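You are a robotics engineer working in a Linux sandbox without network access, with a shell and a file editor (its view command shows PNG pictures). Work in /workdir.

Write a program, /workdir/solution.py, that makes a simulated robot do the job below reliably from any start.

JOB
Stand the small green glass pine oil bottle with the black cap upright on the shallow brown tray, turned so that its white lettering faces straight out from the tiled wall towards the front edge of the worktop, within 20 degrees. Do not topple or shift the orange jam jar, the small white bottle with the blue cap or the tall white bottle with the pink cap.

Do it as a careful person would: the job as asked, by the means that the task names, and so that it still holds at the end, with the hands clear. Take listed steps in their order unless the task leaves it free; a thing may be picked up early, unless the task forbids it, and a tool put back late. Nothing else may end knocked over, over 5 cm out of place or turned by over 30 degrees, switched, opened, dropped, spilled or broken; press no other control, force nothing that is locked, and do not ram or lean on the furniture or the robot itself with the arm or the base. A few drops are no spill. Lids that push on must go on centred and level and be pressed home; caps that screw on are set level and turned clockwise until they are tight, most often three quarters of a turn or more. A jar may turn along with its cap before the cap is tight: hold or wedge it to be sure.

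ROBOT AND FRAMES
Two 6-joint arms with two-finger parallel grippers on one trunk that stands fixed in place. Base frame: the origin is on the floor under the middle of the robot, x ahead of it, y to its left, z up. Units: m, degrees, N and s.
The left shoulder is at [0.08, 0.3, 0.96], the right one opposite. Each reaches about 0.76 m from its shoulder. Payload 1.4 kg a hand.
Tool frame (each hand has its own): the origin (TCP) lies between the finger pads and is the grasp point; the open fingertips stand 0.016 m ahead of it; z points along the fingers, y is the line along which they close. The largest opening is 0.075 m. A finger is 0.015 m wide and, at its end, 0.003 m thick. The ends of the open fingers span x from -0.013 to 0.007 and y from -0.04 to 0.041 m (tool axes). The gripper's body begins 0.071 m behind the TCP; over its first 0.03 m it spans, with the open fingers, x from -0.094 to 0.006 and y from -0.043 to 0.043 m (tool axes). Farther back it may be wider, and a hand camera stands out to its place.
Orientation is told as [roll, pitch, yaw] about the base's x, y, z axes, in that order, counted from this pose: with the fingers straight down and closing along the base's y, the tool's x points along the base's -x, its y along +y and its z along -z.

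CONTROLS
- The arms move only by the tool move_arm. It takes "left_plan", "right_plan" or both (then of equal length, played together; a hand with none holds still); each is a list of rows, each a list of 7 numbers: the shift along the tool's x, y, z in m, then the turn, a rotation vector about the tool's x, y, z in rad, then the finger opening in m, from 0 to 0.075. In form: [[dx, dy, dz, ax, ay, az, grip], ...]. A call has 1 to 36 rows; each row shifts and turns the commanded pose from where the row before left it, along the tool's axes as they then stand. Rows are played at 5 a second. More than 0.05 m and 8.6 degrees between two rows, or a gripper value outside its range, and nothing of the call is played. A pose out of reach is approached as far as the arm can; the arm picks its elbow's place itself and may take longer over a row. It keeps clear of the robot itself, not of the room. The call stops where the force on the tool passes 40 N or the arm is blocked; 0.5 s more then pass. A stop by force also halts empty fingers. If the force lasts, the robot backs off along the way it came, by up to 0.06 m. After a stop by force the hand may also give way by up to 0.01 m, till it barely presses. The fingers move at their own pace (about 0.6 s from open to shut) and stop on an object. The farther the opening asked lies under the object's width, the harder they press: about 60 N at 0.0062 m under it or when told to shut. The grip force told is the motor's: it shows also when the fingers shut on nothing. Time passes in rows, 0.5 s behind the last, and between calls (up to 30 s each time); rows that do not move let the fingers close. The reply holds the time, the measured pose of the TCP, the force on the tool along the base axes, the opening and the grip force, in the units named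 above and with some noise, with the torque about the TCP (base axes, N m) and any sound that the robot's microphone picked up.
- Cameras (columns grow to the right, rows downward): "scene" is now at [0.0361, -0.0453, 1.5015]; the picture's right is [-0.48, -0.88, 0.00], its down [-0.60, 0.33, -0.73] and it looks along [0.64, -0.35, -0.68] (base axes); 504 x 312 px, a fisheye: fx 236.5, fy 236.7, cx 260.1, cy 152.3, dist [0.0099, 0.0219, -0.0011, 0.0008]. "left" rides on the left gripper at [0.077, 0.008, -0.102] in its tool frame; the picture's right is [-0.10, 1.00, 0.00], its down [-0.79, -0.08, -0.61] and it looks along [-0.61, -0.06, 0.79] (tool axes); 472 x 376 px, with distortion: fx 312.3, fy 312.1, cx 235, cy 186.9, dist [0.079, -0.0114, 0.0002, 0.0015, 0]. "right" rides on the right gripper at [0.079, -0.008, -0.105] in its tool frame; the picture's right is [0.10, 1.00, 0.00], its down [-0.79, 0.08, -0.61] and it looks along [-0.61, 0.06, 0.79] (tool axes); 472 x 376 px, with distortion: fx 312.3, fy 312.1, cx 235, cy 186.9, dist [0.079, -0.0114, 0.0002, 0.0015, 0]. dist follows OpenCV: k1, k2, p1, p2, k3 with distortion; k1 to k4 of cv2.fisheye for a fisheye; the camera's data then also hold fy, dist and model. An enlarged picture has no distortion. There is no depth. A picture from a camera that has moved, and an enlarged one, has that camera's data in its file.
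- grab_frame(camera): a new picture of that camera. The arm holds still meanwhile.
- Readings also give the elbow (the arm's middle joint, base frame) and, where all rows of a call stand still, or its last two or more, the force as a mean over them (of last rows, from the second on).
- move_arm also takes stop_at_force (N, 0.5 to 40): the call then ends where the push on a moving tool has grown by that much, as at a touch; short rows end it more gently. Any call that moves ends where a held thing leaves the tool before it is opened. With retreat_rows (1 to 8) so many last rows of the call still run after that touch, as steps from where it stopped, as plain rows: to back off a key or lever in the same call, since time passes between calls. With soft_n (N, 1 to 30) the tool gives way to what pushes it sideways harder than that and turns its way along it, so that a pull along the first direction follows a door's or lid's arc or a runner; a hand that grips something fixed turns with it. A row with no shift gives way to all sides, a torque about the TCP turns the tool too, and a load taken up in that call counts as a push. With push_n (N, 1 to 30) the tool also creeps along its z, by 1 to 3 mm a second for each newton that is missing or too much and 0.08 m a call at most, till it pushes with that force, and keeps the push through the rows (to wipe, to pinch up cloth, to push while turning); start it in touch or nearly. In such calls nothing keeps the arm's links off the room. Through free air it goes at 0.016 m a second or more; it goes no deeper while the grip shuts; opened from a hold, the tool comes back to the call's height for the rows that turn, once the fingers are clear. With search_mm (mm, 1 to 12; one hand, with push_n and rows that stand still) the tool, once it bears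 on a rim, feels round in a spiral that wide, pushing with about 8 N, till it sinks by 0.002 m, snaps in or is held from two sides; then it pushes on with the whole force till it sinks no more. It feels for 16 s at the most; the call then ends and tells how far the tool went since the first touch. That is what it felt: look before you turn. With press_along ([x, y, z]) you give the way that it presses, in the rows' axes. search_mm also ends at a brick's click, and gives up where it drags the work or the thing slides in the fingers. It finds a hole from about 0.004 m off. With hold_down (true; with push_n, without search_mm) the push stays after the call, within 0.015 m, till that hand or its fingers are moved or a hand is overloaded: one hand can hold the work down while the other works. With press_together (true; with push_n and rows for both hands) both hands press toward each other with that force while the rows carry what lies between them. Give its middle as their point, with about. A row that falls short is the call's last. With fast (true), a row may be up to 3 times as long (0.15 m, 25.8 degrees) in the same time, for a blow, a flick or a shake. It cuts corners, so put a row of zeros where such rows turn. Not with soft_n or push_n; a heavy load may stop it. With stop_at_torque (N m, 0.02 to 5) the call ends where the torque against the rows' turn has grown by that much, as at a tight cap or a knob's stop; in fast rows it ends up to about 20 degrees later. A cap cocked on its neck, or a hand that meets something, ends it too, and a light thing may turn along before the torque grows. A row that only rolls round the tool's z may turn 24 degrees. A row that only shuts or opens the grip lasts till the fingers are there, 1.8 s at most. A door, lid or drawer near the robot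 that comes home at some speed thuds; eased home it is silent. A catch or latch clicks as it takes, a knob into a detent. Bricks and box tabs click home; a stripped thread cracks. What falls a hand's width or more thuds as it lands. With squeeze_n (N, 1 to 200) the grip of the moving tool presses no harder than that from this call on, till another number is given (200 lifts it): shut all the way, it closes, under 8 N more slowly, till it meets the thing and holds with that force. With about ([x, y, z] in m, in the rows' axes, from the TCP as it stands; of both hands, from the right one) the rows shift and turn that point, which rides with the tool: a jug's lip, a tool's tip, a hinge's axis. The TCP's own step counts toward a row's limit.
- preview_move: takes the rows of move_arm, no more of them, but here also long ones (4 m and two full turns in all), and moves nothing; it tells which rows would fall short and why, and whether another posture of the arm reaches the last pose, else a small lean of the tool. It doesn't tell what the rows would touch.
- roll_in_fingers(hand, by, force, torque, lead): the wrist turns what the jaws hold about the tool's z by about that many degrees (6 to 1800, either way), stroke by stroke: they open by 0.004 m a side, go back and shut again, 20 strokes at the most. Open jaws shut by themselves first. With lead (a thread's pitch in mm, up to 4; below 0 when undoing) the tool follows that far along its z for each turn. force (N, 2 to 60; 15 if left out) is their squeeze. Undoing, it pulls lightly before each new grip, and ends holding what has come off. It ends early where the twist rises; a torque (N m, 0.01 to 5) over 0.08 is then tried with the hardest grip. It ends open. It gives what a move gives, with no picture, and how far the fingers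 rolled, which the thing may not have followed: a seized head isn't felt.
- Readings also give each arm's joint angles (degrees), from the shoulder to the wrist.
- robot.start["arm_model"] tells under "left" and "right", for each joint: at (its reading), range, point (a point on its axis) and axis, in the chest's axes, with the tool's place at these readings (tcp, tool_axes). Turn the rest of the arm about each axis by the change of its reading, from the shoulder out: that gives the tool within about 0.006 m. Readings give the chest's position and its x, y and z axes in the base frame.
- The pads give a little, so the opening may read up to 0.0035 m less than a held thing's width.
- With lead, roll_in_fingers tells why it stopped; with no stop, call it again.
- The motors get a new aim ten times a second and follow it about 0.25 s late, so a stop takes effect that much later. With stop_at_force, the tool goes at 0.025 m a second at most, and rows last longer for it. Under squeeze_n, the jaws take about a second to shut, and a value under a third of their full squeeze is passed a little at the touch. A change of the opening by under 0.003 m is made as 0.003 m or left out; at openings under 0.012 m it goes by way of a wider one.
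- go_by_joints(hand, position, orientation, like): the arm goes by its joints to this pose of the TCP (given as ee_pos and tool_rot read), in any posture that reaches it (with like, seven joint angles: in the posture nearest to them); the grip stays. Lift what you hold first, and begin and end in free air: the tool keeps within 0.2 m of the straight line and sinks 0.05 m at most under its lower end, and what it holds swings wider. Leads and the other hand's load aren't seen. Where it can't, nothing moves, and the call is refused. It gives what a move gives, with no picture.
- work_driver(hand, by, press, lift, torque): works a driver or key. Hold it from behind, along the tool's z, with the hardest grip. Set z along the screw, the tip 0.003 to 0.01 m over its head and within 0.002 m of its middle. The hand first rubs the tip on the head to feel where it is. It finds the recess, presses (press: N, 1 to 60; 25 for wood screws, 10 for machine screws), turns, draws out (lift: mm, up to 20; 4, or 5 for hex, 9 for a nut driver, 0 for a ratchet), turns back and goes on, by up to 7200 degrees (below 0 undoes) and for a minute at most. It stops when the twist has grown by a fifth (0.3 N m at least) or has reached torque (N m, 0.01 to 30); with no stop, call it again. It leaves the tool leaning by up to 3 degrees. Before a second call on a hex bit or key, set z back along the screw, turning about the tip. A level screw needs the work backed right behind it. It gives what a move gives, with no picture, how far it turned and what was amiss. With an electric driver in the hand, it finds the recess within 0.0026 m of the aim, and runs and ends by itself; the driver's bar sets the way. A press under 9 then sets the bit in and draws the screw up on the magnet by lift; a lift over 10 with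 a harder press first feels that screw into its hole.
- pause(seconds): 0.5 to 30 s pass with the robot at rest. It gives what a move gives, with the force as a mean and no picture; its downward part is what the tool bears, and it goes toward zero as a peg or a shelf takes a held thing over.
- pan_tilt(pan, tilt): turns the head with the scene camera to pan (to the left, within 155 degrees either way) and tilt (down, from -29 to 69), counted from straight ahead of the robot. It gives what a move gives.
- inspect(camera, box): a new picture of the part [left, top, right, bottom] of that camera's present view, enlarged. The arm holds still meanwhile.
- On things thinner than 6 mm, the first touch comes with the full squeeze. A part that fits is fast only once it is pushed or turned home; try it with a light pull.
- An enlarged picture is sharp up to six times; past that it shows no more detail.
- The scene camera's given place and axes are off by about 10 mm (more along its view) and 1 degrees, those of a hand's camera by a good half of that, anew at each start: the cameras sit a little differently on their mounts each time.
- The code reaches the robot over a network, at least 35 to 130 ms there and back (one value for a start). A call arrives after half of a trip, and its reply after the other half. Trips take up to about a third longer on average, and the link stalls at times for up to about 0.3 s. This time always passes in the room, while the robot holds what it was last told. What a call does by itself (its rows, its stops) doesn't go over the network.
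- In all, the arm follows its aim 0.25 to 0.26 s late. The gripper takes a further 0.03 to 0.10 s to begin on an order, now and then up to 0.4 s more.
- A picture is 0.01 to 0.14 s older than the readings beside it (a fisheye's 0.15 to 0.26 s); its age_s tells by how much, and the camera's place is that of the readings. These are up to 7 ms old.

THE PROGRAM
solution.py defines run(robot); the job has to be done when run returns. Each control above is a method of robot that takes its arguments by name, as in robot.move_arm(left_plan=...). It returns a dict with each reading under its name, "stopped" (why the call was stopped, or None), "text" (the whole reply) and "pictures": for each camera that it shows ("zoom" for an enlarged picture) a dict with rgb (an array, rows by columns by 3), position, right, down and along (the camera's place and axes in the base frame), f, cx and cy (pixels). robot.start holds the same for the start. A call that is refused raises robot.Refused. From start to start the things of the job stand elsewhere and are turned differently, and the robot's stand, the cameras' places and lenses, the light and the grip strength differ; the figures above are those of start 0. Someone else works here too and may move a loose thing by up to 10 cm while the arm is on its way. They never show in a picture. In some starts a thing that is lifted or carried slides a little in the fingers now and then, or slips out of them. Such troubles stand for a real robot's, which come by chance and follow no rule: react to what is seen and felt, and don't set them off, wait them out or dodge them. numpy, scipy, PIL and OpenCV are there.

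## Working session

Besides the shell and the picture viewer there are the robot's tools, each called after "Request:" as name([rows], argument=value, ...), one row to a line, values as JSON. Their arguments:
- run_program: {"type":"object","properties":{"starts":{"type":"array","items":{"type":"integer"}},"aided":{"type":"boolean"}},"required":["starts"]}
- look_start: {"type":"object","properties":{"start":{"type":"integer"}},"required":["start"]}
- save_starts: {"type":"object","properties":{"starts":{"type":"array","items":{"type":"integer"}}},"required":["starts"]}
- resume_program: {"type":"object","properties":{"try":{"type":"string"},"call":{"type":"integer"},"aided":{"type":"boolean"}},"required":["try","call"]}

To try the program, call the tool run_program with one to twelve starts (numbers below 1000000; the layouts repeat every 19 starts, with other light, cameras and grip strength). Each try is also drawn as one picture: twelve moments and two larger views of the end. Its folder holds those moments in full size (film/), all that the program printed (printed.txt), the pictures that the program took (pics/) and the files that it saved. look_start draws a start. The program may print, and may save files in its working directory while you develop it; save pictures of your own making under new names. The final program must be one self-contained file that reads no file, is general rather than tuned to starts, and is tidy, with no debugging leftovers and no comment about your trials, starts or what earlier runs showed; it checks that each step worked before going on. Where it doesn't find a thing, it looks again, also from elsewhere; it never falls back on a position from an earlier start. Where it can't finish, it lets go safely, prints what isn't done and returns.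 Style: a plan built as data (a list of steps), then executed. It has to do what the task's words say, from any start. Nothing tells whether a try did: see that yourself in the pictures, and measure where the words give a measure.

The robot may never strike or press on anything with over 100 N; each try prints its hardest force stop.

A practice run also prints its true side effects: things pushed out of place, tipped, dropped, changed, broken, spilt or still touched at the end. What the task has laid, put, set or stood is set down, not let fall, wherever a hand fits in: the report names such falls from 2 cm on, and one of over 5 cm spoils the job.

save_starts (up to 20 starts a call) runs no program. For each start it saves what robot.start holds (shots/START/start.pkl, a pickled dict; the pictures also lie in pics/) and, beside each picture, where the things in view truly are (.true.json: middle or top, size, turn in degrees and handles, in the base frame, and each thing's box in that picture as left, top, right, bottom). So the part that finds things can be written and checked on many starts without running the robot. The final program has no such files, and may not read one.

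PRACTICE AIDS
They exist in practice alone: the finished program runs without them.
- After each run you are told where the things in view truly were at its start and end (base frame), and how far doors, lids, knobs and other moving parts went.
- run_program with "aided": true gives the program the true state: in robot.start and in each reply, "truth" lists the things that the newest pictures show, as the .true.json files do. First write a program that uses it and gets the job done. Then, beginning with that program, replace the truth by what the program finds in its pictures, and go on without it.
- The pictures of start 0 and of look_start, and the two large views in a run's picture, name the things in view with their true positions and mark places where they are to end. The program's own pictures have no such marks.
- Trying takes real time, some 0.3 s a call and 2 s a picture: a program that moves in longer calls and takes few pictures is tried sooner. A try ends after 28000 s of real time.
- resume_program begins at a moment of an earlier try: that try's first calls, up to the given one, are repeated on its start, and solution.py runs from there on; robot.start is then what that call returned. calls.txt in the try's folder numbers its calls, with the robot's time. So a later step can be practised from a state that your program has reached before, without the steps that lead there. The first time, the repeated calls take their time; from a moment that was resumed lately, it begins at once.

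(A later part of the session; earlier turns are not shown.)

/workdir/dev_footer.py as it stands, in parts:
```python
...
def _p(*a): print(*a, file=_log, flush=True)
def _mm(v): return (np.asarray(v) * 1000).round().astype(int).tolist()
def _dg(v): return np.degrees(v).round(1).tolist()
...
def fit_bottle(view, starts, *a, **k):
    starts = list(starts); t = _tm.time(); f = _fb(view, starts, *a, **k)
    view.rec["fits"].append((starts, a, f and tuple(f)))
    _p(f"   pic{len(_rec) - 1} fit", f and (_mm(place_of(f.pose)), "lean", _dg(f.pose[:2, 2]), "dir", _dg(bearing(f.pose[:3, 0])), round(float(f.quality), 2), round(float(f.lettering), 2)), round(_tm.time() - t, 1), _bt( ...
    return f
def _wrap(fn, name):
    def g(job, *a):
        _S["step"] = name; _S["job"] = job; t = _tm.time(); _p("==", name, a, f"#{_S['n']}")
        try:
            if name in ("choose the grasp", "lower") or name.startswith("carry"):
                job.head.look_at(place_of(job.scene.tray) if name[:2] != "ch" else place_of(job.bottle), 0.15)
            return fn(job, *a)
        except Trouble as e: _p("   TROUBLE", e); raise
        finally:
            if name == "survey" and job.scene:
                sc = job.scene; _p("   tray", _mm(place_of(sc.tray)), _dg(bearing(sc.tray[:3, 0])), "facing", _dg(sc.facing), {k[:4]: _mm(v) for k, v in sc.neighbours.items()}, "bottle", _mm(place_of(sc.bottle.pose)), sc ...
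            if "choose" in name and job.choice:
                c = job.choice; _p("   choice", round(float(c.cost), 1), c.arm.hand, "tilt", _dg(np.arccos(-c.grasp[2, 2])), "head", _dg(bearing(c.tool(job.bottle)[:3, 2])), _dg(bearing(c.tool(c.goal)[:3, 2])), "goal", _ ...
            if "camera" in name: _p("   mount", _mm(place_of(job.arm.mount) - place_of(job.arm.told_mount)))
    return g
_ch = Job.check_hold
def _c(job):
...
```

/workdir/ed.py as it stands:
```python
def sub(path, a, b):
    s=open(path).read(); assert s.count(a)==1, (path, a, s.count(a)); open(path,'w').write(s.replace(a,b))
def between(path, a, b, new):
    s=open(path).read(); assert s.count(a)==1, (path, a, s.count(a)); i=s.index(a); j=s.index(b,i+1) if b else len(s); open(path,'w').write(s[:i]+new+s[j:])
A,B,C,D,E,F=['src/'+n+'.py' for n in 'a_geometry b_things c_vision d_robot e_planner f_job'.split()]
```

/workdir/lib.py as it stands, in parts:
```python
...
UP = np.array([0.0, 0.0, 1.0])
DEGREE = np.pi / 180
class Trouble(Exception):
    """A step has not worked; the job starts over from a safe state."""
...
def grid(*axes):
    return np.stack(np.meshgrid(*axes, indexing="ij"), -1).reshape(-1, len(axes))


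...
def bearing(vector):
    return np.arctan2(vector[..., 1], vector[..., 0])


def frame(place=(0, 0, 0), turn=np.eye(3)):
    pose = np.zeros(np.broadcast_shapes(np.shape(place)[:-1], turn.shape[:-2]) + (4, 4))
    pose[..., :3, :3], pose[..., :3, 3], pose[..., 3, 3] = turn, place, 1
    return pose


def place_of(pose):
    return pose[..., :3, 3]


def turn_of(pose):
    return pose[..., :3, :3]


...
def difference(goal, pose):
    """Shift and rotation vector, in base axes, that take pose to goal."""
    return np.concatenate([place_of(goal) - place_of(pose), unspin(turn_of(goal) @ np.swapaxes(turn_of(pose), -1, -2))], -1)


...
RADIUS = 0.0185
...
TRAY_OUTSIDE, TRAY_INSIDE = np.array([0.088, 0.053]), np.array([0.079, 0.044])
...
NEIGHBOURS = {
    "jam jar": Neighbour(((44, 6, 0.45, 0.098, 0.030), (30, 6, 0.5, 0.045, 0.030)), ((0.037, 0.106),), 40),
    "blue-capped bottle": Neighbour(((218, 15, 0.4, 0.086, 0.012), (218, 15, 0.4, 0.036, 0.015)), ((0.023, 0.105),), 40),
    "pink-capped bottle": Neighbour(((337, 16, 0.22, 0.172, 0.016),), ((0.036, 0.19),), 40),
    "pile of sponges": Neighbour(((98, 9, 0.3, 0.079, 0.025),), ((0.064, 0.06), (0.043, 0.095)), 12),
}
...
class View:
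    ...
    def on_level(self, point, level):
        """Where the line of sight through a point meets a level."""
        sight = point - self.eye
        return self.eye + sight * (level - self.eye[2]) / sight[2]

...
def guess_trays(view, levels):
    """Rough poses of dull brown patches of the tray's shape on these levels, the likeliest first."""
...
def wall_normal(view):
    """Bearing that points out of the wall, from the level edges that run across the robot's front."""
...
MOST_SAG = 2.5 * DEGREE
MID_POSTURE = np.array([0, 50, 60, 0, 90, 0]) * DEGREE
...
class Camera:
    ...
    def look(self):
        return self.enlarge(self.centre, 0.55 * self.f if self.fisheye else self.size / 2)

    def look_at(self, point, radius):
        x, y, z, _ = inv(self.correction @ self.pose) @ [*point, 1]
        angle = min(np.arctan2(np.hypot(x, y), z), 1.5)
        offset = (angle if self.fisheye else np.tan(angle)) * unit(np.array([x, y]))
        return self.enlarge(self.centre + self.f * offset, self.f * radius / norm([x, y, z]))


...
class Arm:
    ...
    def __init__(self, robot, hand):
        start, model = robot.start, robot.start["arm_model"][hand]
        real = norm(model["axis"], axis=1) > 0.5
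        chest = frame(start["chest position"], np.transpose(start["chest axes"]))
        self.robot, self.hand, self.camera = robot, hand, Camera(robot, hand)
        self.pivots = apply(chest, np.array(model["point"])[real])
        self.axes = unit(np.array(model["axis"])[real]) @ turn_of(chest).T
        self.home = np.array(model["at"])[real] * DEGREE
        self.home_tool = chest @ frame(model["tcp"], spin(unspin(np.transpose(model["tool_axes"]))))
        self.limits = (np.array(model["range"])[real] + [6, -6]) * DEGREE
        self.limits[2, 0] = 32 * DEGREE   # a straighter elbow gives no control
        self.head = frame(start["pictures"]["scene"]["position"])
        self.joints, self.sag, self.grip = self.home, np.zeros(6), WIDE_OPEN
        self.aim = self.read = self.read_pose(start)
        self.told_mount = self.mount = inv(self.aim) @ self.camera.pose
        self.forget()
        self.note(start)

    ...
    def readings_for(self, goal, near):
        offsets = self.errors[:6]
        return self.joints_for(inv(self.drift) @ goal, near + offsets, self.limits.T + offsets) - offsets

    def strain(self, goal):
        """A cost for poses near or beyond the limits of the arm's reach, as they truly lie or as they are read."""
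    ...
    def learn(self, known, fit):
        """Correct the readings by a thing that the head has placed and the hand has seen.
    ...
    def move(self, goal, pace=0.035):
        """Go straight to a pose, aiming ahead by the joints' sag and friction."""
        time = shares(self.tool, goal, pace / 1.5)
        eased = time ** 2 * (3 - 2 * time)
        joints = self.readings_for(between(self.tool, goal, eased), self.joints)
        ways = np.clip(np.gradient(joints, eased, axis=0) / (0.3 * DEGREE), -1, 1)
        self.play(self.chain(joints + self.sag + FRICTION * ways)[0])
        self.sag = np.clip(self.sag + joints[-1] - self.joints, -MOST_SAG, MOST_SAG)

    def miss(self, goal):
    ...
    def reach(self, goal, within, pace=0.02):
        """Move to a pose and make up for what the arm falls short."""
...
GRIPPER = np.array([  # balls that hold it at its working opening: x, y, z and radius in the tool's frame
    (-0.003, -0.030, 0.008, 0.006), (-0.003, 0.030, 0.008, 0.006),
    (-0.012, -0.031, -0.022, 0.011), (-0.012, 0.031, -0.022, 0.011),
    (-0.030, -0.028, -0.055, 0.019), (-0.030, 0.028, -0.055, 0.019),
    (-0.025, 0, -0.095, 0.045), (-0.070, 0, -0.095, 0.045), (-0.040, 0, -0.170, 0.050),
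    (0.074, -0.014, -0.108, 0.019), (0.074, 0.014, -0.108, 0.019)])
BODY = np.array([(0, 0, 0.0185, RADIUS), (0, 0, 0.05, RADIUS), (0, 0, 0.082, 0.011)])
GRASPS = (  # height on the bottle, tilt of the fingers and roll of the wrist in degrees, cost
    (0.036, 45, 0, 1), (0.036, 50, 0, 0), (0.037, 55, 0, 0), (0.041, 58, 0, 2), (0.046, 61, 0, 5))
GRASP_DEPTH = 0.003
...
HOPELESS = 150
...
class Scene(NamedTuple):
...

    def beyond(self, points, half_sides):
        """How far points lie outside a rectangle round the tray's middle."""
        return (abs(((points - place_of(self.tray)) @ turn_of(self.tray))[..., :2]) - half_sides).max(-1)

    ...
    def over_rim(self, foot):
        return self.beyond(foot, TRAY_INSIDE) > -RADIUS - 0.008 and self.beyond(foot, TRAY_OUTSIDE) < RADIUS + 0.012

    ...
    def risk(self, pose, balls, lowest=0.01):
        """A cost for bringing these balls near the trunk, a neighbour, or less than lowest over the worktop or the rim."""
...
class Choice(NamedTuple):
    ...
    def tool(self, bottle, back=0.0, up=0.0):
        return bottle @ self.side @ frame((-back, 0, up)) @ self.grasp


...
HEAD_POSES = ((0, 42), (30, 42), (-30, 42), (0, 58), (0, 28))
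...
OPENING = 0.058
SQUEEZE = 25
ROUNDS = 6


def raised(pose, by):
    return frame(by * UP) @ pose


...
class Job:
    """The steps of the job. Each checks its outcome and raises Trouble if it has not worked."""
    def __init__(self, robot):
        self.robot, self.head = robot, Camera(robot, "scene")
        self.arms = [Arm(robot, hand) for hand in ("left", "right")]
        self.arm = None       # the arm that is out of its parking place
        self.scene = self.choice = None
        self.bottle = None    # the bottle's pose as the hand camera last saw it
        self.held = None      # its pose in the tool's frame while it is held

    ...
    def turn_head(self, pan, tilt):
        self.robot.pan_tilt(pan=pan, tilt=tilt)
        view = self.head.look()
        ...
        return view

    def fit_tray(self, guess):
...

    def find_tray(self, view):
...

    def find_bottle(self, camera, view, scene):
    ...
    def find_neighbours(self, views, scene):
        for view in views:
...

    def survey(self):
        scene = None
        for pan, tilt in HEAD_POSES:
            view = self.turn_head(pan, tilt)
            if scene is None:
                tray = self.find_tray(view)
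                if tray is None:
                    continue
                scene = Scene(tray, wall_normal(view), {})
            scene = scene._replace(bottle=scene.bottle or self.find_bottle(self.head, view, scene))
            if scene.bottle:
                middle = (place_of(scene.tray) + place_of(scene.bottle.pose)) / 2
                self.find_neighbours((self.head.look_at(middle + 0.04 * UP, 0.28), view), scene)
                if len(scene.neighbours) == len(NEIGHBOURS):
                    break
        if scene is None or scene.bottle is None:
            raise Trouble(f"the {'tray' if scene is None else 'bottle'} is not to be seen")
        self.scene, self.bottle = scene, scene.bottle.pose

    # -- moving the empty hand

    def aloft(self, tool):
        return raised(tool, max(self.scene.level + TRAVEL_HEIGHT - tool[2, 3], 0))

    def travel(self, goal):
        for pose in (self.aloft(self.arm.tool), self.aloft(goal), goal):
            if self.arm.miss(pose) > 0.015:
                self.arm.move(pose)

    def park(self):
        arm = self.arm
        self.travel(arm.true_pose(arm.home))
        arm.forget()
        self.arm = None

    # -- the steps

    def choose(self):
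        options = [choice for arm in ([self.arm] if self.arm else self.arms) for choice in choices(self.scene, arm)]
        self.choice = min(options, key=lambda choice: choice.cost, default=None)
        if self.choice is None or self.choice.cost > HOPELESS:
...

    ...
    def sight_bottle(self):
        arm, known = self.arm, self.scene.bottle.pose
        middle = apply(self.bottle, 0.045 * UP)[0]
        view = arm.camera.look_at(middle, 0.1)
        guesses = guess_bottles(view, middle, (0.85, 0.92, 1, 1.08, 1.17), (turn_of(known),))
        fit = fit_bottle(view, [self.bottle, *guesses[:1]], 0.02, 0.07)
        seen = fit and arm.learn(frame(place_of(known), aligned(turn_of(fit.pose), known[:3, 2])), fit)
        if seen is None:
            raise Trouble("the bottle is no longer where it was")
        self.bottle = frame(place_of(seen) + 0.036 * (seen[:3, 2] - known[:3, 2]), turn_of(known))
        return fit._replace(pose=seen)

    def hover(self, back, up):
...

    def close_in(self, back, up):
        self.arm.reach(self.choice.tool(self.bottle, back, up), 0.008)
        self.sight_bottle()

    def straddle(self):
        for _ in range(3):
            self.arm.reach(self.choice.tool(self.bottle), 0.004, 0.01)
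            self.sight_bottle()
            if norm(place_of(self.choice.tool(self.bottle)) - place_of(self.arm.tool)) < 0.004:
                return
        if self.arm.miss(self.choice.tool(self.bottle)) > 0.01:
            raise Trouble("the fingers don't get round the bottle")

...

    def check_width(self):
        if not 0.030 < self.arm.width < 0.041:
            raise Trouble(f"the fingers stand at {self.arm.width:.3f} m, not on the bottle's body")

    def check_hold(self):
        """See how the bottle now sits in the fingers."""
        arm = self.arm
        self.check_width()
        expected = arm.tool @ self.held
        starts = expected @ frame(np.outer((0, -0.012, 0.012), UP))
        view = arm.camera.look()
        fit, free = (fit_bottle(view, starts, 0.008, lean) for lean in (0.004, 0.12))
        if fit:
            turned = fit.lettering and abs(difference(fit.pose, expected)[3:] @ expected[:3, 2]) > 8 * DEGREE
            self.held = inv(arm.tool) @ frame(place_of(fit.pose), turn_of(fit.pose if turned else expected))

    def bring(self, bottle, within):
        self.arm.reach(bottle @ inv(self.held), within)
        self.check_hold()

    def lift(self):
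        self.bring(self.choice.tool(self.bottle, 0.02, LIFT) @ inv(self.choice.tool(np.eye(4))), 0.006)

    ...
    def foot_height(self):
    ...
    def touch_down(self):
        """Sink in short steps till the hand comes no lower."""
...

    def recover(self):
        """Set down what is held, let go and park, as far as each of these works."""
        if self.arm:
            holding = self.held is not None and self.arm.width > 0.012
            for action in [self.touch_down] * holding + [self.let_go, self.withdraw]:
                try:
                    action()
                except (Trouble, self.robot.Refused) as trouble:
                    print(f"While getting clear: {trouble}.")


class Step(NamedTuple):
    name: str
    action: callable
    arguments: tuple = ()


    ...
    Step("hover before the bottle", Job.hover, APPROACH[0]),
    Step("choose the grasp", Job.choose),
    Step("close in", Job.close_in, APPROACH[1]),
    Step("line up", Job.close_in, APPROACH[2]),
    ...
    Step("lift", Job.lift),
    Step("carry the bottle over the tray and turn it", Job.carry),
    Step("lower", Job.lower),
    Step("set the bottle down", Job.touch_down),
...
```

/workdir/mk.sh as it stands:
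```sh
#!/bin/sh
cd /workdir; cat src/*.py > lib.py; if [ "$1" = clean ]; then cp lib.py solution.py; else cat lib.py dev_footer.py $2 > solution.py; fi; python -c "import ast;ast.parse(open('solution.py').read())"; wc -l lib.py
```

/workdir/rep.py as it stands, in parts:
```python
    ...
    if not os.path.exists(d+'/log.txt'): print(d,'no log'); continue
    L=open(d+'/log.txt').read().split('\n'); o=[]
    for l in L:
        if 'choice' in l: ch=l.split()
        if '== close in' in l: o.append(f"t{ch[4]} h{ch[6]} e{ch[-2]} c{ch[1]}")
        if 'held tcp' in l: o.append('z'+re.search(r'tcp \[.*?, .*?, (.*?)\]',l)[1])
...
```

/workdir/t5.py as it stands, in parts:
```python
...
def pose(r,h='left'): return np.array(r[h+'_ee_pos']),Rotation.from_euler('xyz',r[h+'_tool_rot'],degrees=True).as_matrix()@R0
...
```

```bash
cd /workdir && python - <<'X'
from ed import *
sub(D,"self.limits[2, 0] = 32 * DEGREE   # a straighter elbow gives no control","self.limits[2, 0] = 40 * DEGREE   # with a straighter elbow the arm sways")
sub(D,"        self.sag = np.clip(self.sag + joints[-1] - self.joints, -MOST_SAG, MOST_SAG)\n","        sag = self.sag + joints[-1] - self.joints\n        self.sag = sag / max(abs(sag).max() / MOST_SAG, 1)\n")
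sub(E,"(0.074, -0.014, -0.108, 0.019), (0.074, 0.014, -0.108, 0.019)","(0.076, -0.012, -0.104, 0.02), (0.076, 0.012, -0.104, 0.02)")
sub(E,"(0.036, 45, 0, 1), (0.036, 50, 0, 0), (0.037, 55, 0, 0), (0.041, 58, 0, 2), (0.046, 61, 0, 5))","(0.036, 45, 0, 1), (0.036, 50, 0, 0), (0.038, 55, 0, 0), (0.042, 58, 0, 1), (0.047, 61, 0, 3), (0.052, 64, 0, 7))")
sub(E,"return self.beyond(foot, TRAY_INSIDE) > -RADIUS - 0.008 and self.beyond(foot, TRAY_OUTSIDE) < RADIUS + 0.012","return (self.beyond(foot, TRAY_INSIDE) > -RADIUS - 0.008) & (self.beyond(foot, TRAY_OUTSIDE) < RADIUS + 0.012)")
between(F,"    def survey(self):","    # -- moving",'''    def survey(self):
        scene = None
        for head_pose in HEAD_POSES:
            view = self.turn_head(*head_pose)
            if scene is None:
                tray = self.find_tray(view)
                if tray is None:
                    continue
                scene, self.head_pose = Scene(tray, wall_normal(view), {}), head_pose
            scene = scene._replace(bottle=scene.bottle or self.find_bottle(self.head, view, scene))
            if scene.bottle:
                middle = (place_of(scene.tray) + place_of(scene.bottle.pose)) / 2
                self.find_neighbours((self.head.look_at(middle + 0.04 * UP, 0.28), view), scene)
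                if len(scene.neighbours) == len(NEIGHBOURS):
                    break
        if scene is None or scene.bottle is None:
            raise Trouble(f"the {'tray' if scene is None else 'bottle'} is not to be seen")
        self.confirmed = self.scene is not None and scene.agrees_with(self.scene)
        self.scene, self.bottle = scene, scene.bottle.pose

    def check_tray(self):
        """See from the head that the tray has not gone elsewhere."""
        view, known = self.turn_head(*self.head_pose), self.scene.tray
        for guess in [known, *guess_trays(view, [self.scene.level])[:2]]:
            tray = self.fit_tray(guess)
            if tray is None:
                continue
            tray = frame(view.on_level(place_of(tray), self.scene.level), turn_of(tray))
            if norm(place_of(tray) - place_of(known)) > 0.012:
                self.scene = self.scene._replace(tray=tray)
                raise Trouble("the tray has moved")
            break
        return view

    def check_scene(self):
        view = self.check_tray()
        for name, known in self.scene.neighbours.items():
            place = find_neighbour(view, NEIGHBOURS[name], place_of(self.scene.tray))
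            if place is not None and norm(place - known) > 0.035 and not self.confirmed:
                raise Trouble(f"the {name} seems to have moved")

''')
sub(F,'''        self.scene = self.choice = None
''','''        self.scene = self.choice = self.head_pose = None
        self.confirmed = False    # whether the last two looks round have shown the same
''')
sub(E,'''    def beyond(self, points''','''    def agrees_with(self, other):
        return all(norm(place_of(a) - place_of(b)) < 0.015
                   for a, b in ((self.tray, other.tray), (self.bottle.pose, other.bottle.pose)))

    def beyond(self, points''')
sub(F,'''        seen = fit and arm.learn(''','''        if fit and norm(fit.pose[:2, 3] - self.bottle[:2, 3]) > 0.028 and not self.confirmed:
            raise Trouble("the bottle seems to have moved")
        seen = fit and arm.learn(''')
sub(F,'''        return fit._replace(pose=seen)
''','')
sub(F,'''    def close_in(self, back, up):
''','''    def close_in(self, back, up):
        self.choose()
''')
sub(F,'''    def straddle(self):
''','''    def straddle(self):
        self.choose()
''')
between(F,"    def check_width(self):","    def lift(self)",'''    def check_width(self):
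        if not BODY_WIDTH[0] < self.arm.width < BODY_WIDTH[1]:
            raise Trouble(f"the fingers stand at {self.arm.width:.3f} m, not on the bottle's body")

    def check_hold(self):
        """See how the bottle now sits in the fingers."""
        arm = self.arm
        self.check_width()
        expected = arm.tool @ self.held
        fit = fit_bottle(arm.camera.look(), expected @ frame(np.outer((0, -0.012, 0.012), UP)), 0.008, 0.004)
        if fit:
            turned = fit.lettering and abs(difference(fit.pose, expected)[3:] @ expected[:3, 2]) > 8 * DEGREE
            self.held = inv(arm.tool) @ frame(place_of(fit.pose), turn_of(fit.pose if turned else expected))
        if inv(self.held)[2, 3] > HIGHEST_HOLD and self.scene.beyond(place_of(expected), TRAY_INSIDE) > -RADIUS:
            raise Trouble("the bottle has slid too far down in the fingers")

    def bring(self, bottle, within):
        self.arm.reach(bottle @ inv(self.held), within, 0.015)
        self.check_hold()

''')
between(F,"    def recover(self):","class Step(",'''    def put_aside(self):
        """Stand the held bottle on the nearest flat place."""
        arm, scene = self.arm, self.scene
        if arm.width < BODY_WIDTH[0]:
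            self.held = inv(arm.tool) @ frame(place_of(arm.tool) - CAP_HEIGHT * UP, turn_of(arm.tool @ self.held))
        if scene.over_rim(place_of(arm.tool @ self.held)):
            arm.reach(raised(arm.tool, np.clip(0.025 - self.foot_height(), 0.001, 0.022)), 0.006)
            shifts = grid(*[np.linspace(-0.06, 0.06, 13)] * 2, (0,))
            tools = frame(shifts) @ arm.tool
            cost = arm.strain(tools) + scene.risk(tools, GRIPPER) + scene.risk(tools @ self.held, BODY, 0)
            cost += HOPELESS * scene.over_rim(place_of(tools @ self.held)) + 300 * norm(shifts, axis=1)
            arm.reach(tools[cost.argmin()], 0.005, 0.01)
        self.touch_down()

    def recover(self):
        """Set down what is held, let go and park, as far as each of these works."""
        if self.arm:
            holding = self.held is not None and self.arm.width > 0.012
            for action in [self.put_aside] * holding + [self.let_go, self.withdraw]:
                try:
                    action()
                except (Trouble, self.robot.Refused) as trouble:
                    print(f"While getting clear: {trouble}.")


''')
sub(F,"SQUEEZE = 25\n","SQUEEZE = 25\nBODY_WIDTH = (0.030, 0.041)\nHIGHEST_HOLD, CAP_HEIGHT = 0.059, 0.08\n")
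sub(F,'''    Step("choose the grasp", Job.choose),
''','')
sub(F,'''    Step("carry the bottle''','''    Step("see that nothing has moved", Job.check_scene),
    Step("carry the bottle''')
sub(F,'''    Step("lower", Job''','''    Step("see that the tray is still there", Job.check_tray),
    Step("lower", Job''')
# dev logging
sub('dev_footer.py','''            if name in ("choose the grasp", "lower") or name.startswith("carry"):
                job.head.look_at(place_of(job.scene.tray) if name[:2] != "ch" else place_of(job.bottle), 0.15)
''','')
between('dev_footer.py','''            if "choose" in name''','''            if "camera" in name''','')
sub('dev_footer.py','_ch = Job.check_hold','''_cho = Job.choose
def _c2(job):
    t = _tm.time(); _cho(job); c = job.choice
    _p("   choice", round(float(c.cost), 1), c.arm.hand, "tilt", _dg(np.arccos(-c.grasp[2, 2])), "head", _dg(bearing(c.tool(job.bottle)[:3, 2])), _dg(bearing(c.tool(c.goal)[:3, 2])), "goal", _mm(place_of(c.goal)), _dg(bearing(c.goal[:3, 0])), "elbow", _dg(c.arm.readings_for(c.tool(job.bottle), MID_POSTURE)[2]), round(_tm.time() - t, 1))
Job.choose = _c2
PLAN = [s._replace(action=_c2) if s.action is _cho else s for s in PLAN]
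_fo = Job.fit_tray
def _f2(job, g):
    r = _fo(job, g); _p(f"   pic{len(_rec) - 1} tray fit", r is not None and _mm(place_of(r))); return r
Job.fit_tray = _f2
_fn = find_neighbour
def find_neighbour(v, n, a):
    r = _fn(v, n, a)
    if _S["step"] != "survey": _p("   neighbour", n.marks[0][0], r is not None and _mm(r))
    return r
_ch = Job.check_hold''')
sub('rep.py',"'== close in' in l","'== grip' in l")
sub('rep.py',"""L=open(d+'/log.txt').read().split('\\n'); o=[]""","""L=open(d+'/log.txt').read().split('\\n'); o=['mine%d'%min([int(x) for x in re.findall(r' q \\[-?\\d+, -?\\d+, (\\d+)',' '.join(L))] or [0])]""")
X
./mk.sh && python t10.py | head -22
```

```text
1100 lib.py
left 36.1 [ 50.  -5. -55.] [ 0.52  -0.03   0.918] [15. 55. 43. 33. 98.  7.]
left 16.0 [ 55.  10. -40.] [ 0.52  -0.02   0.918] [ 18.  53.  49.  27. 113.  17.]
left 11.4 [ 58.  10. -40.] [ 0.52  -0.02   0.918] [ 19.  50.  55.  20. 114.  16.]
left 11.9 [ 61.  10. -40.] [ 0.52  -0.02   0.918] [ 19.  48.  60.  14. 115.  15.]
left 15.4 [ 64.  15. -35.] [ 0.52  -0.02   0.918] [ 20.  48.  61.  12. 121.  17.]
1.54
0.24
[(0.642, 0.111, 0.948, -136), (0.61, 0.078, 0.948, -142), (0.533, -0.003, 0.948, -165), (0.52, -0.02, 0.948, 180)] 0.2805330753326416
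left 36.1 [ 50.  -5. -55.] [ 0.52  -0.03   0.918] [15. 55. 43. 33. 98.  7.]
left 18.9 [ 55.   5. -45.] [ 0.52  -0.02   0.918] [ 17.  51.  52.  24. 108.  13.]
left 16.0 [ 58.  -0. -50.] [ 0.52  -0.02   0.918] [ 17.  47.  61.  15. 104.   9.]
left 15.8 [ 61.  -5. -55.] [ 0.52  -0.03   0.918] [16. 44. 67.  8. 99.  5.]
left 19.8 [ 64.  -5. -55.] [ 0.52  -0.03   0.918] [ 16.  42.  71.   3. 100.   5.]
1.49
0.25
[(0.631, 0.131, 0.948, -138), (0.591, 0.108, 0.948, -147), (0.56, 0.08, 0.948, -155), (0.524, 0.011, 0.948, -172), (0.52, -0.03, 0.948, 180)] 0.2999262809753418
left 36.1 [ 50.  -5. -55.] [ 0.52  -0.03   0.918] [15. 55. 43. 33. 98.  7.]
left 16.5 [ 55.  10. -40.] [ 0.52  -0.02   0.918] [ 18.  53.  49.  27. 113.  17.]
left 11.9 [ 58.  10. -40.] [ 0.52  -0.02   0.918] [ 19.  50.  55.  20. 114.  16.]
left 12.4 [ 61.  10. -40.] [ 0.52  -0.02   0.918] [ 19.  48.  60.  14. 115.  15.]
left 15.6 [ 64.   5. -45.] [ 0.52  -0.02   0.918] [ 18.  44.  68.   6. 111.  11.]
1.46
```

Request:
run_program(starts=[11,3,12,23,13,9], aided=true)

```text
start 11: the program ran to its end; ended at 133 s after 81 calls; force stops 0; side effects: none; picture: runs/017_start11/film.png
truly, at the start (base frame, m): pine oil bottle middle [0.68, 0.15, 0.959], turned -40.0 degrees; finds tray middle [0.52, -0.04, 0.921], turned -90.0 degrees; ink remover bottle middle [0.54, -0.1, 0.968], turned -90.0 degrees; preserve jar middle [0.701, -0.093, 0.966], turned -60.0 degrees; silk wash bottle middle [0.584, -0.261, 1.005], turned 165.0 degrees; scouring sponge middle [0.628, 0.249, 0.987]; sponge middle [0.625, 0.24, 0.928]; dish cloth middle [0.641, 0.249, 0.953], its own corners [[0.64, 0.297, 0.946], [0.634, 0.291, 0.947], [0.569, 0.276, 0.941], [0.585, 0.281, 0.95]], 38% lying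 open; room light switch middle [0.245, -0.79, 1.174], turned to 10.0 degrees (shut -10.0, open 10.0); lid middle [0.68, 0.15, 0.997], turned -40.0 degrees; second filling valve middle [0.408, -0.672, 1.368], turned to -0.0 degrees (shut 0.0, open 90.0); tap spout middle [0.731, 0.436, 1.105], turned to -37.0 degrees (shut -37.0, open 20.0)
truly, at the end (base frame, m): pine oil bottle middle [0.521, -0.013, 0.963], turned -88.0 degrees; finds tray middle [0.52, -0.04, 0.921], turned -90.0 degrees; ink remover bottle middle [0.54, -0.1, 0.968], turned -90.0 degrees; preserve jar middle [0.701, -0.093, 0.966], turned -60.0 degrees; silk wash bottle middle [0.584, -0.261, 1.005], turned 165.0 degrees; scouring sponge middle [0.628, 0.249, 0.987]; sponge middle [0.625, 0.24, 0.928]; dish cloth middle [0.641, 0.249, 0.953], its own corners [[0.64, 0.297, 0.946], [0.634, 0.291, 0.947], [0.569, 0.276, 0.941], [0.585, 0.281, 0.95]], 38% lying open; lid middle [0.521, -0.013, 1.001], turned -88.0 degrees; second filling valve middle [0.408, -0.672, 1.368], turned to -0.0 degrees (shut 0.0, open 90.0)
truly, parts that move: room light switch turns from -10 (shut) to 10 (open) degrees: 10 at the start, 10 to 10 on the way, 10 at the end; second filling valve turns from 0 (shut) to 90 (open) degrees: -0 at the start, -0 to -0 on the way, -0 at the end; tap spout turns from -37 (shut) to 20 (open) degrees: -37 at the start, -37 to -37 on the way, -37 at the end; cold tap turns from 0 (shut) to 90 (open) degrees: 0 at the start, 0 to 0 on the way, 0 at the end; hot tap turns from 0 (shut) to 90 (open) degrees: -0 at the start, -0 to -0 on the way, -0 at the end
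Could not hover before the bottle: the bottle seems to have moved.
Done: the bottle stands on the tray with its lettering facing out from the wall.

start 3: the program ran to its end; ended at 152 s after 88 calls; force stops 0; side effects: none; picture: runs/017_start3/film.png
truly, at the start (base frame, m): pine oil bottle middle [0.68, 0.15, 0.959], turned -40.0 degrees; finds tray middle [0.52, -0.04, 0.921], turned -90.0 degrees; ink remover bottle middle [0.54, -0.1, 0.968], turned -90.0 degrees; preserve jar middle [0.682, -0.048, 0.966], turned 117.0 degrees; silk wash bottle middle [0.571, -0.24, 1.005], turned 38.0 degrees; scouring sponge middle [0.628, 0.249, 0.987]; sponge middle [0.625, 0.24, 0.928]; dish cloth middle [0.641, 0.249, 0.953], its own corners [[0.64, 0.297, 0.946], [0.634, 0.291, 0.947], [0.569, 0.276, 0.941], [0.585, 0.281, 0.95]], 38% lying open; room light switch middle [0.245, -0.79, 1.174], turned to 10.0 degrees (shut -10.0, open 10.0); lid middle [0.68, 0.15, 0.997], turned -40.0 degrees; second filling valve middle [0.408, -0.672, 1.368], turned to -0.0 degrees (shut 0.0, open 90.0)
truly, at the end (base frame, m): pine oil bottle middle [0.523, -0.008, 0.963], turned -89.0 degrees; finds tray middle [0.52, -0.04, 0.921], turned -90.0 degrees; ink remover bottle middle [0.54, -0.1, 0.968], turned -90.0 degrees; preserve jar middle [0.682, -0.048, 0.966], turned 117.0 degrees; silk wash bottle middle [0.571, -0.24, 1.005], turned 38.0 degrees; scouring sponge middle [0.628, 0.249, 0.987]; sponge middle [0.625, 0.24, 0.928]; dish cloth middle [0.641, 0.249, 0.953], its own corners [[0.64, 0.297, 0.946], [0.634, 0.291, 0.947], [0.569, 0.276, 0.941], [0.585, 0.281, 0.95]], 38% lying open; lid middle [0.523, -0.008, 1.001], turned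 -89.0 degrees; second filling valve middle [0.408, -0.672, 1.368], turned to -0.0 degrees (shut 0.0, open 90.0)
truly, parts that move: room light switch turns from -10 (shut) to 10 (open) degrees: 10 at the start, 10 to 10 on the way, 10 at the end; second filling valve turns from 0 (shut) to 90 (open) degrees: -0 at the start, -0 to -0 on the way, -0 at the end; tap spout turns from -37 (shut) to 20 (open) degrees: -37 at the start, -37 to -37 on the way, -37 at the end; cold tap turns from 0 (shut) to 90 (open) degrees: 0 at the start, 0 to 0 on the way, 0 at the end; hot tap turns from 0 (shut) to 90 (open) degrees: -0 at the start, -0 to -0 on the way, -0 at the end
Could not lift: the left arm was stopped: stopped in row 7 (left hand): the held thing left the tool; the commanded pose is now the measured one.
Done: the bottle stands on the tray with its lettering facing out from the wall.

start 12: the program ran to its end; ended at 95 s after 60 calls; force stops 0; side effects: none; picture: runs/017_start12/film.png
truly, at the start (base frame, m): pine oil bottle middle [0.68, 0.15, 0.959], turned -40.0 degrees; finds tray middle [0.52, -0.04, 0.921], turned -90.0 degrees; ink remover bottle middle [0.54, -0.1, 0.968], turned -90.0 degrees; preserve jar middle [0.689, 0.027, 0.966], turned 3.0 degrees; silk wash bottle middle [0.587, -0.263, 1.005], turned -121.0 degrees; scouring sponge middle [0.628, 0.249, 0.987]; sponge middle [0.625, 0.24, 0.928]; dish cloth middle [0.641, 0.249, 0.953], its own corners [[0.64, 0.297, 0.946], [0.634, 0.291, 0.947], [0.569, 0.276, 0.941], [0.585, 0.281, 0.95]], 38% lying open; room light switch middle [0.245, -0.79, 1.174], turned to 10.0 degrees (shut -10.0, open 10.0); lid middle [0.68, 0.15, 0.997], turned -40.0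 degrees; second filling valve middle [0.408, -0.672, 1.368], turned to -0.0 degrees (shut 0.0, open 90.0)
truly, at the end (base frame, m): pine oil bottle middle [0.521, -0.02, 0.963], turned -91.0 degrees; finds tray middle [0.52, -0.04, 0.921], turned -90.0 degrees; ink remover bottle middle [0.54, -0.1, 0.968], turned -90.0 degrees; preserve jar middle [0.689, 0.027, 0.966], turned 3.0 degrees; silk wash bottle middle [0.587, -0.263, 1.005], turned -121.0 degrees; scouring sponge middle [0.628, 0.249, 0.987]; sponge middle [0.625, 0.24, 0.928]; dish cloth middle [0.641, 0.249, 0.953], its own corners [[0.64, 0.297, 0.946], [0.634, 0.291, 0.947], [0.569, 0.276, 0.941], [0.585, 0.281, 0.95]], 38% lying open; room light switch middle [0.245, -0.79, 1.174], turned to 10.0 degrees (shut -10.0, open 10.0); lid middle [0.521, -0.02, 1.001], turned -91.0 degrees; second filling valve middle [0.408, -0.672, 1.368], turned to -0.0 degrees (shut 0.0, open 90.0)
truly, parts that move: room light switch turns from -10 (shut) to 10 (open) degrees: 10 at the start, 10 to 10 on the way, 10 at the end; second filling valve turns from 0 (shut) to 90 (open) degrees: -0 at the start, -0 to -0 on the way, -0 at the end; tap spout turns from -37 (shut) to 20 (open) degrees: -37 at the start, -37 to -37 on the way, -37 at the end; cold tap turns from 0 (shut) to 90 (open) degrees: 0 at the start, 0 to 0 on the way, 0 at the end; hot tap turns from 0 (shut) to 90 (open) degrees: -0 at the start, -0 to -0 on the way, -0 at the end
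Done: the bottle stands on the tray with its lettering facing out from the wall.

start 23: the program ran to its end; ended at 96 s after 62 calls; force stops 0; side effects: none; picture: runs/017_start23/film.png
truly, at the start (base frame, m): pine oil bottle middle [0.68, 0.15, 0.959], turned -40.0 degrees; finds tray middle [0.52, -0.04, 0.921], turned -90.0 degrees; ink remover bottle middle [0.54, -0.1, 0.968], turned -90.0 degrees; preserve jar middle [0.636, -0.069, 0.966], turned 139.0 degrees; silk wash bottle middle [0.561, -0.288, 1.005], turned 146.0 degrees; scouring sponge middle [0.628, 0.249, 0.987]; sponge middle [0.625, 0.24, 0.928]; dish cloth middle [0.641, 0.249, 0.953], its own corners [[0.64, 0.297, 0.946], [0.634, 0.291, 0.947], [0.569, 0.276, 0.941], [0.585, 0.281, 0.95]], 38% lying open; lid middle [0.68, 0.15, 0.997], turned -40.0 degrees
truly, at the end (base frame, m): pine oil bottle middle [0.524, -0.018, 0.963], turned -88.0 degrees; finds tray middle [0.52, -0.04, 0.921], turned -90.0 degrees; ink remover bottle middle [0.54, -0.1, 0.968], turned -90.0 degrees; preserve jar middle [0.636, -0.069, 0.966], turned 139.0 degrees; silk wash bottle middle [0.561, -0.288, 1.005], turned 146.0 degrees; scouring sponge middle [0.628, 0.249, 0.987]; sponge middle [0.625, 0.24, 0.928]; dish cloth middle [0.641, 0.249, 0.953], its own corners [[0.64, 0.297, 0.946], [0.634, 0.291, 0.947], [0.569, 0.276, 0.941], [0.585, 0.281, 0.95]], 38% lying open; lid middle [0.524, -0.018, 1.001], turned -88.0 degrees; second filling valve middle [0.408, -0.672, 1.368], turned to -0.0 degrees (shut 0.0, open 90.0)
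truly, parts that move: tap spout turns from -37 (shut) to 20 (open) degrees: -37 at the start, -37 to -37 on the way, -37 at the end; cold tap turns from 0 (shut) to 90 (open) degrees: 0 at the start, 0 to 0 on the way, 0 at the end; hot tap turns from 0 (shut) to 90 (open) degrees: -0 at the start, -0 to -0 on the way, -0 at the end; second filling valve turns from 0 (shut) to 90 (open) degrees: -0 at the start, -0 to -0 on the way, -0 at the end
Done: the bottle stands on the tray with its lettering facing out from the wall.

start 13: the program ran to its end; ended at 95 s after 60 calls; force stops 0; side effects: none; picture: runs/017_start13/film.png
truly, at the start (base frame, m): pine oil bottle middle [0.68, 0.15, 0.959], turned -40.0 degrees; finds tray middle [0.52, -0.04, 0.921], turned -90.0 degrees; ink remover bottle middle [0.54, -0.1, 0.968], turned -90.0 degrees; preserve jar middle [0.731, -0.124, 0.966], turned -177.0 degrees; silk wash bottle middle [0.587, -0.324, 1.005], turned -38.0 degrees; scouring sponge middle [0.628, 0.249, 0.987]; sponge middle [0.625, 0.24, 0.928]; dish cloth middle [0.641, 0.249, 0.953], its own corners [[0.64, 0.297, 0.946], [0.634, 0.291, 0.947], [0.569, 0.276, 0.941], [0.585, 0.281, 0.95]], 38% lying open; room light switch middle [0.245, -0.79, 1.174], turned to 10.0 degrees (shut -10.0, open 10.0); lid middle [0.68, 0.15, 0.997], turned -40.0 degrees; second filling valve middle [0.408, -0.672, 1.368], turned to -0.0 degrees (shut 0.0, open 90.0)
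truly, at the end (base frame, m): pine oil bottle middle [0.526, -0.013, 0.963], turned -91.0 degrees; finds tray middle [0.52, -0.04, 0.921], turned -90.0 degrees; ink remover bottle middle [0.54, -0.1, 0.968], turned -90.0 degrees; preserve jar middle [0.731, -0.124, 0.966], turned -177.0 degrees; silk wash bottle middle [0.587, -0.324, 1.005], turned -38.0 degrees; scouring sponge middle [0.628, 0.249, 0.987]; sponge middle [0.625, 0.24, 0.928]; dish cloth middle [0.641, 0.249, 0.953], its own corners [[0.64, 0.297, 0.946], [0.634, 0.291, 0.947], [0.569, 0.276, 0.941], [0.585, 0.281, 0.95]], 38% lying open; room light switch middle [0.245, -0.79, 1.174], turned to 10.0 degrees (shut -10.0, open 10.0); lid middle [0.526, -0.013, 1.001], turned -91.0 degrees; second filling valve middle [0.408, -0.672, 1.368], turned to -0.0 degrees (shut 0.0, open 90.0)
truly, parts that move: room light switch turns from -10 (shut) to 10 (open) degrees: 10 at the start, 10 to 10 on the way, 10 at the end; second filling valve turns from 0 (shut) to 90 (open) degrees: -0 at the start, -0 to -0 on the way, -0 at the end; tap spout turns from -37 (shut) to 20 (open) degrees: -37 at the start, -37 to -37 on the way, -37 at the end; cold tap turns from 0 (shut) to 90 (open) degrees: 0 at the start, 0 to 0 on the way, 0 at the end; hot tap turns from 0 (shut) to 90 (open) degrees: -0 at the start, -0 to -0 on the way, -0 at the end
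Done: the bottle stands on the tray with its lettering facing out from the wall.

start 9: the program ran to its end; ended at 93 s after 60 calls; force stops 0; side effects: none; picture: runs/017_start9/film.png
truly, at the start (base frame, m): pine oil bottle middle [0.68, 0.15, 0.959], turned -40.0 degrees; finds tray middle [0.52, -0.04, 0.921], turned -90.0 degrees; ink remover bottle middle [0.54, -0.1, 0.968], turned -90.0 degrees; preserve jar middle [0.697, 0.045, 0.966], turned 91.0 degrees; silk wash bottle middle [0.551, -0.312, 1.005], turned -139.0 degrees; scouring sponge middle [0.628, 0.249, 0.987]; sponge middle [0.625, 0.24, 0.928]; dish cloth middle [0.641, 0.249, 0.953], its own corners [[0.64, 0.297, 0.946], [0.634, 0.291, 0.947], [0.569, 0.276, 0.941], [0.585, 0.281, 0.95]], 38% lying open; lid middle [0.68, 0.15, 0.997], turned -40.0 degrees
truly, at the end (base frame, m): pine oil bottle middle [0.528, -0.019, 0.963], turned -88.0 degrees; finds tray middle [0.52, -0.04, 0.921], turned -90.0 degrees; ink remover bottle middle [0.54, -0.1, 0.968], turned -90.0 degrees; preserve jar middle [0.697, 0.045, 0.966], turned 91.0 degrees; silk wash bottle middle [0.551, -0.312, 1.005], turned -139.0 degrees; scouring sponge middle [0.628, 0.249, 0.987]; sponge middle [0.625, 0.24, 0.928]; dish cloth middle [0.641, 0.249, 0.953], its own corners [[0.64, 0.297, 0.946], [0.634, 0.291, 0.947], [0.569, 0.276, 0.941], [0.585, 0.281, 0.95]], 38% lying open; room light switch middle [0.245, -0.79, 1.174], turned to 10.0 degrees (shut -10.0, open 10.0); lid middle [0.528, -0.019, 1.001], turned -88.0 degrees; second filling valve middle [0.408, -0.672, 1.368], turned to -0.0 degrees (shut 0.0, open 90.0)
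truly, parts that move: tap spout turns from -37 (shut) to 20 (open) degrees: -37 at the start, -37 to -37 on the way, -37 at the end; cold tap turns from 0 (shut) to 90 (open) degrees: 0 at the start, 0 to 0 on the way, 0 at the end; hot tap turns from 0 (shut) to 90 (open) degrees: -0 at the start, -0 to -0 on the way, -0 at the end; room light switch turns from -10 (shut) to 10 (open) degrees: 10 at the start, 10 to 10 on the way, 10 at the end; second filling valve turns from 0 (shut) to 90 (open) degrees: -0 at the start, -0 to -0 on the way, -0 at the end
Done: the bottle stands on the tray with its lettering facing out from the wall.
```

```bash
cd /workdir && python rep.py 017; grep -h 'neighbour\|tray fit' runs/017_start*/log.txt | tr -s ' \n' ' ' | cut -c1-2500
```

```text
017_start3 mine41 t61.0 h10.0 e60.2 c16.3 z46 
     !! stopped in row 7 (left hand): the held thing left the tool; the commanded pose is now the measured one [] 
     TROUBLE the left arm was stopped: stopped in row 7 (left hand): the held thing left the tool; the commanded pose is now the measur t64.0 h17.0 e67.7 c18.1 z52 z51 z52 z52 z51 z52 maxtilt 3 ['END 151.2 88 302 B [523, -8, 963] yaw -89.0 tilt 0']
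017_start9 mine54 t61.0 h12.0 e64.3 c17.0 z48 z47 z53 z52 z52 z52 z52 maxtilt 4 ['END 91.8 60 207 B [528, -19, 963] yaw -88.0 tilt 0']
017_start11 mine46 
     TROUBLE the bottle seems to have moved t64.0 h10.0 e48.3 c23.8 z57 z57 z57 z56 z56 z57 maxtilt 2 ['END 131.9 81 269 B [521, -13, 963] yaw -88.0 tilt 0']
017_start12 mine57 t58.0 h5.0 e57.4 c16.5 z43 z43 z43 z46 z50 z50 z50 maxtilt 6 ['END 94.0 60 227 B [521, -20, 963] yaw -91.0 tilt 0']
017_start13 mine42 t58.0 h17.0 e56.0 c15.0 z41 z41 z41 z41 z41 z41 z40 maxtilt 3 ['END 94.1 60 207 B [526, -13, 963] yaw -91.0 tilt 0']
017_start23 mine41 t61.0 h10.0 e61.2 c16.3 z48 z48 z48 z53 z53 z53 maxtilt 4 ['END 95.4 62 196 B [524, -18, 963] yaw -88.0 tilt 0']
 pic1 tray fit [516, -55, 913] pic8 tray fit [516, -55, 913] pic20 tray fit [516, -55, 914] neighbour 218 [535, -114] neighbour 44 [703, -108] neighbour 98 False neighbour 337 [566, -268] pic25 tray fit [516, -55, 914] pic28 tray fit [516, -55, 913] pic1 tray fit [519, -29, 912] pic13 tray fit [519, -29, 912] neighbour 218 [537, -89] neighbour 98 False neighbour 44 [685, 39] neighbour 337 [568, -245] pic19 tray fit [519, -29, 912] pic22 tray fit [519, -29, 912] pic1 tray fit [509, -41, 915] pic13 tray fit [509, -41, 915] neighbour 44 [724, -125] neighbour 98 False neighbour 218 [528, -100] neighbour 337 [591, -332] pic19 tray fit [509, -41, 915] pic22 tray fit [509, -41, 915] pic1 tray fit [503, -39, 935] pic13 tray fit [503, -39, 935] neighbour 44 [621, -67] neighbour 218 [522, -97] neighbour 98 False neighbour 337 [564, -295] pic18 tray fit [503, -39, 935] pic21 tray fit [503, -39, 935] pic1 tray fit [521, -43, 918] pic12 tray fit [520, -43, 919] pic23 tray fit [521, -43, 918] neighbour 218 [537, -102] neighbour 98 False neighbour 44 [680, -52] neighbour 337 [554, -237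] pic28 tray fit [521, -43, 918] pic31 tray fit [520, -43, 919] pic1 tray fit [535, -36, 905] pic13 tray fit [534, -36, 905] neighbour 44 [706, 53] neighbour 218 [554, -94] neighbour 98 False neighbour 337 [584, -315] pic19 tray fit [534, -36, 906] pic22 tray fit [535, -36, 905] 
```

```bash
cd /workdir && sed -n '/== grip/,/== choose a hand/p' runs/017_start3/log.txt | head -24 | cut -c1-190; grep -h '^   tray' runs/01[57]_start*/log.txt | grep -o "'pink': [^]]*]" | tr '\n' ' '
```

```text
== grip () #22
   pic10 fit ([683, 145, 919], 'lean', [-0.0, -0.1], 'dir', -130.1, 0.6, 0.71) 0.5 B [680, 150, 959] yaw -40.0 tilt 0
   held tcp [5, 0, 46] turn [-0.1, 0.4, -0.2] foot 0 w 0.0353
== lift () #25
   !! stopped in row 7 (left hand): the held thing left the tool; the commanded pose is now the measured one []
   #26 t48.2 mv [669, 146, 993] err [1, 4, -6] [0.2, 0.5, 0.4] sag [0.0, 0.0, 0.0, 0.0, 0.0, 0.0] w 0.0201 B [661, 153, 959] yaw -37.0 tilt 1 q [18, 43, 62, 19, 113, 19] aim [669, 155, 989] 
   TROUBLE the left arm was stopped: stopped in row 7 (left hand): the held thing left the tool; the commanded pose is now the measured one
== recover () #26
   #27 t49.8 mv [670, 146, 993] err [1, -1, 4] [-0.2, -0.5, -0.0] sag [0.0, 0.0, 0.5, -0.0, 0.0, -0.0] w 0.0201 B [663, 152, 959] yaw -37.0 tilt 0 q [18, 43, 62, 18, 113, 19] aim [669, 155, 
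   #28 t51.4 mv [673, 145, 993] err [3, -1, 4] [-0.3, -0.9, 0.1] sag [0.0, 0.0, 0.8, 0.7, -0.0, -0.0] w 0.0201 B [666, 151, 959] yaw -37.0 tilt 1 q [18, 43, 63, 16, 113, 19] aim [669, 155, 9
   #30 t55.6 mv [608, 136, 1013] err [-4, 1, -10] [0.8, 1.8, -0.3] sag [-0.0, -0.3, 0.1, -0.2, 0.2, 0.1] w 0.058 B [666, 151, 959] yaw -37.0 tilt 0 q [22, 29, 78, 18, 116, 21] aim [605, 144,
   #31 t58.0 mv [597, 143, 1153] err [-11, 7, 5] [-0.6, -1.9, -0.3] sag [0.2, 0.7, -0.6, -0.1, 0.4, -0.2] w 0.058 B [666, 151, 959] yaw -37.0 tilt 0 q [22, 33, 41, 49, 116, 21] aim [596, 150
   #32 t62.4 mv [320, 305, 1095] err [10, 4, -54] [0.9, -19.5, -1.3] sag [-0.1, 0.2, -0.1, 0.0, -0.3, 0.1] w 0.058 B [666, 151, 959] yaw -37.0 tilt 0 q [0, -7, 86, 82, 91, -2] aim [314, 306,
   #33 t64.6 mv [310, 300, 1027] err [-1, -2, -12] [-0.5, -3.0, 0.0] sag [-0.2, 0.0, -0.1, -0.1, 0.1, -0.2] w 0.058 B [666, 151, 959] yaw -37.0 tilt 0 q [0, 2, 93, 82, 89, 0] aim [305, 300, 
== survey () #33
   pic12 tray fit [520, -43, 919]
   pic13 fit ([678, 148, 910], 'lean', [0.2, 0.6], 'dir', -128.0, 0.65, 0.85) 0.1 B [666, 151, 959] yaw -37.0 tilt 0
   tray [520, -43, 919] 89.2 facing 179.5 {'blue': [537, -102], 'pile': [628, 237], 'jam ': [683, -53], 'pink': [581, -249]} bottle [668, 145, 919] ['the bottle is not on the tray', 'the bot
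== choose a hand () #38
== grip () #52
   pic20 fit ([669, 145, 919], 'lean', [-0.0, 0.1], 'dir', -126.1, 0.64, 0.69) 0.5 B [666, 152, 959] yaw -37.0 tilt 0
   held tcp [4, 0, 52] turn [0.1, 0.2, -0.2] foot 0 w 0.0357
== lift () #55
   #56 t107.8 mv [652, 142, 988] err [-2, 1, -16] [0.9, 2.6, -0.2] sag [-0.0, -1.1, -0.3, -1.0, 0.4, 0.1] w 0.0357 B [646, 149, 975] yaw -37.0 tilt 3 q [21, 40, 67, 16, 121, 22] aim [655, 15
'pink': [565, -268] 'pink': [566, -268] 'pink': [566, -268] 'pink': [566, -268] 'pink': [566, -268] 'pink': [566, -268] 'pink': [566, -268] 'pink': [577, -310] 'pink': [552, -289] 'pink': [553, -246] 'pink': [583, -261] 'pink': [454, -163] 'pink': [559, -211] 'pink': [572, -233] 'pink': [572, -235] 'pink': [564, -296] 'pink': [534, -278] 'pink': [534, -278] 'pink': [450, -164] 'pink': [572, -228] 'pink': [584, -333] 'pink': [554, -313] 'pink': [565, -268] 'pink': [566, -268] 'pink': [566, -269] 'pink': [568, -245] 'pink': [568, -245] 'pink': [594, -331] 'pink': [565, -314] 'pink': [564, -295] 'pink': [534, -277] 'pink': [585, -251] 'pink': [581, -249] 'pink': [583, -250] 'pink': [585, -316] 'pink': [554, -297] 
```

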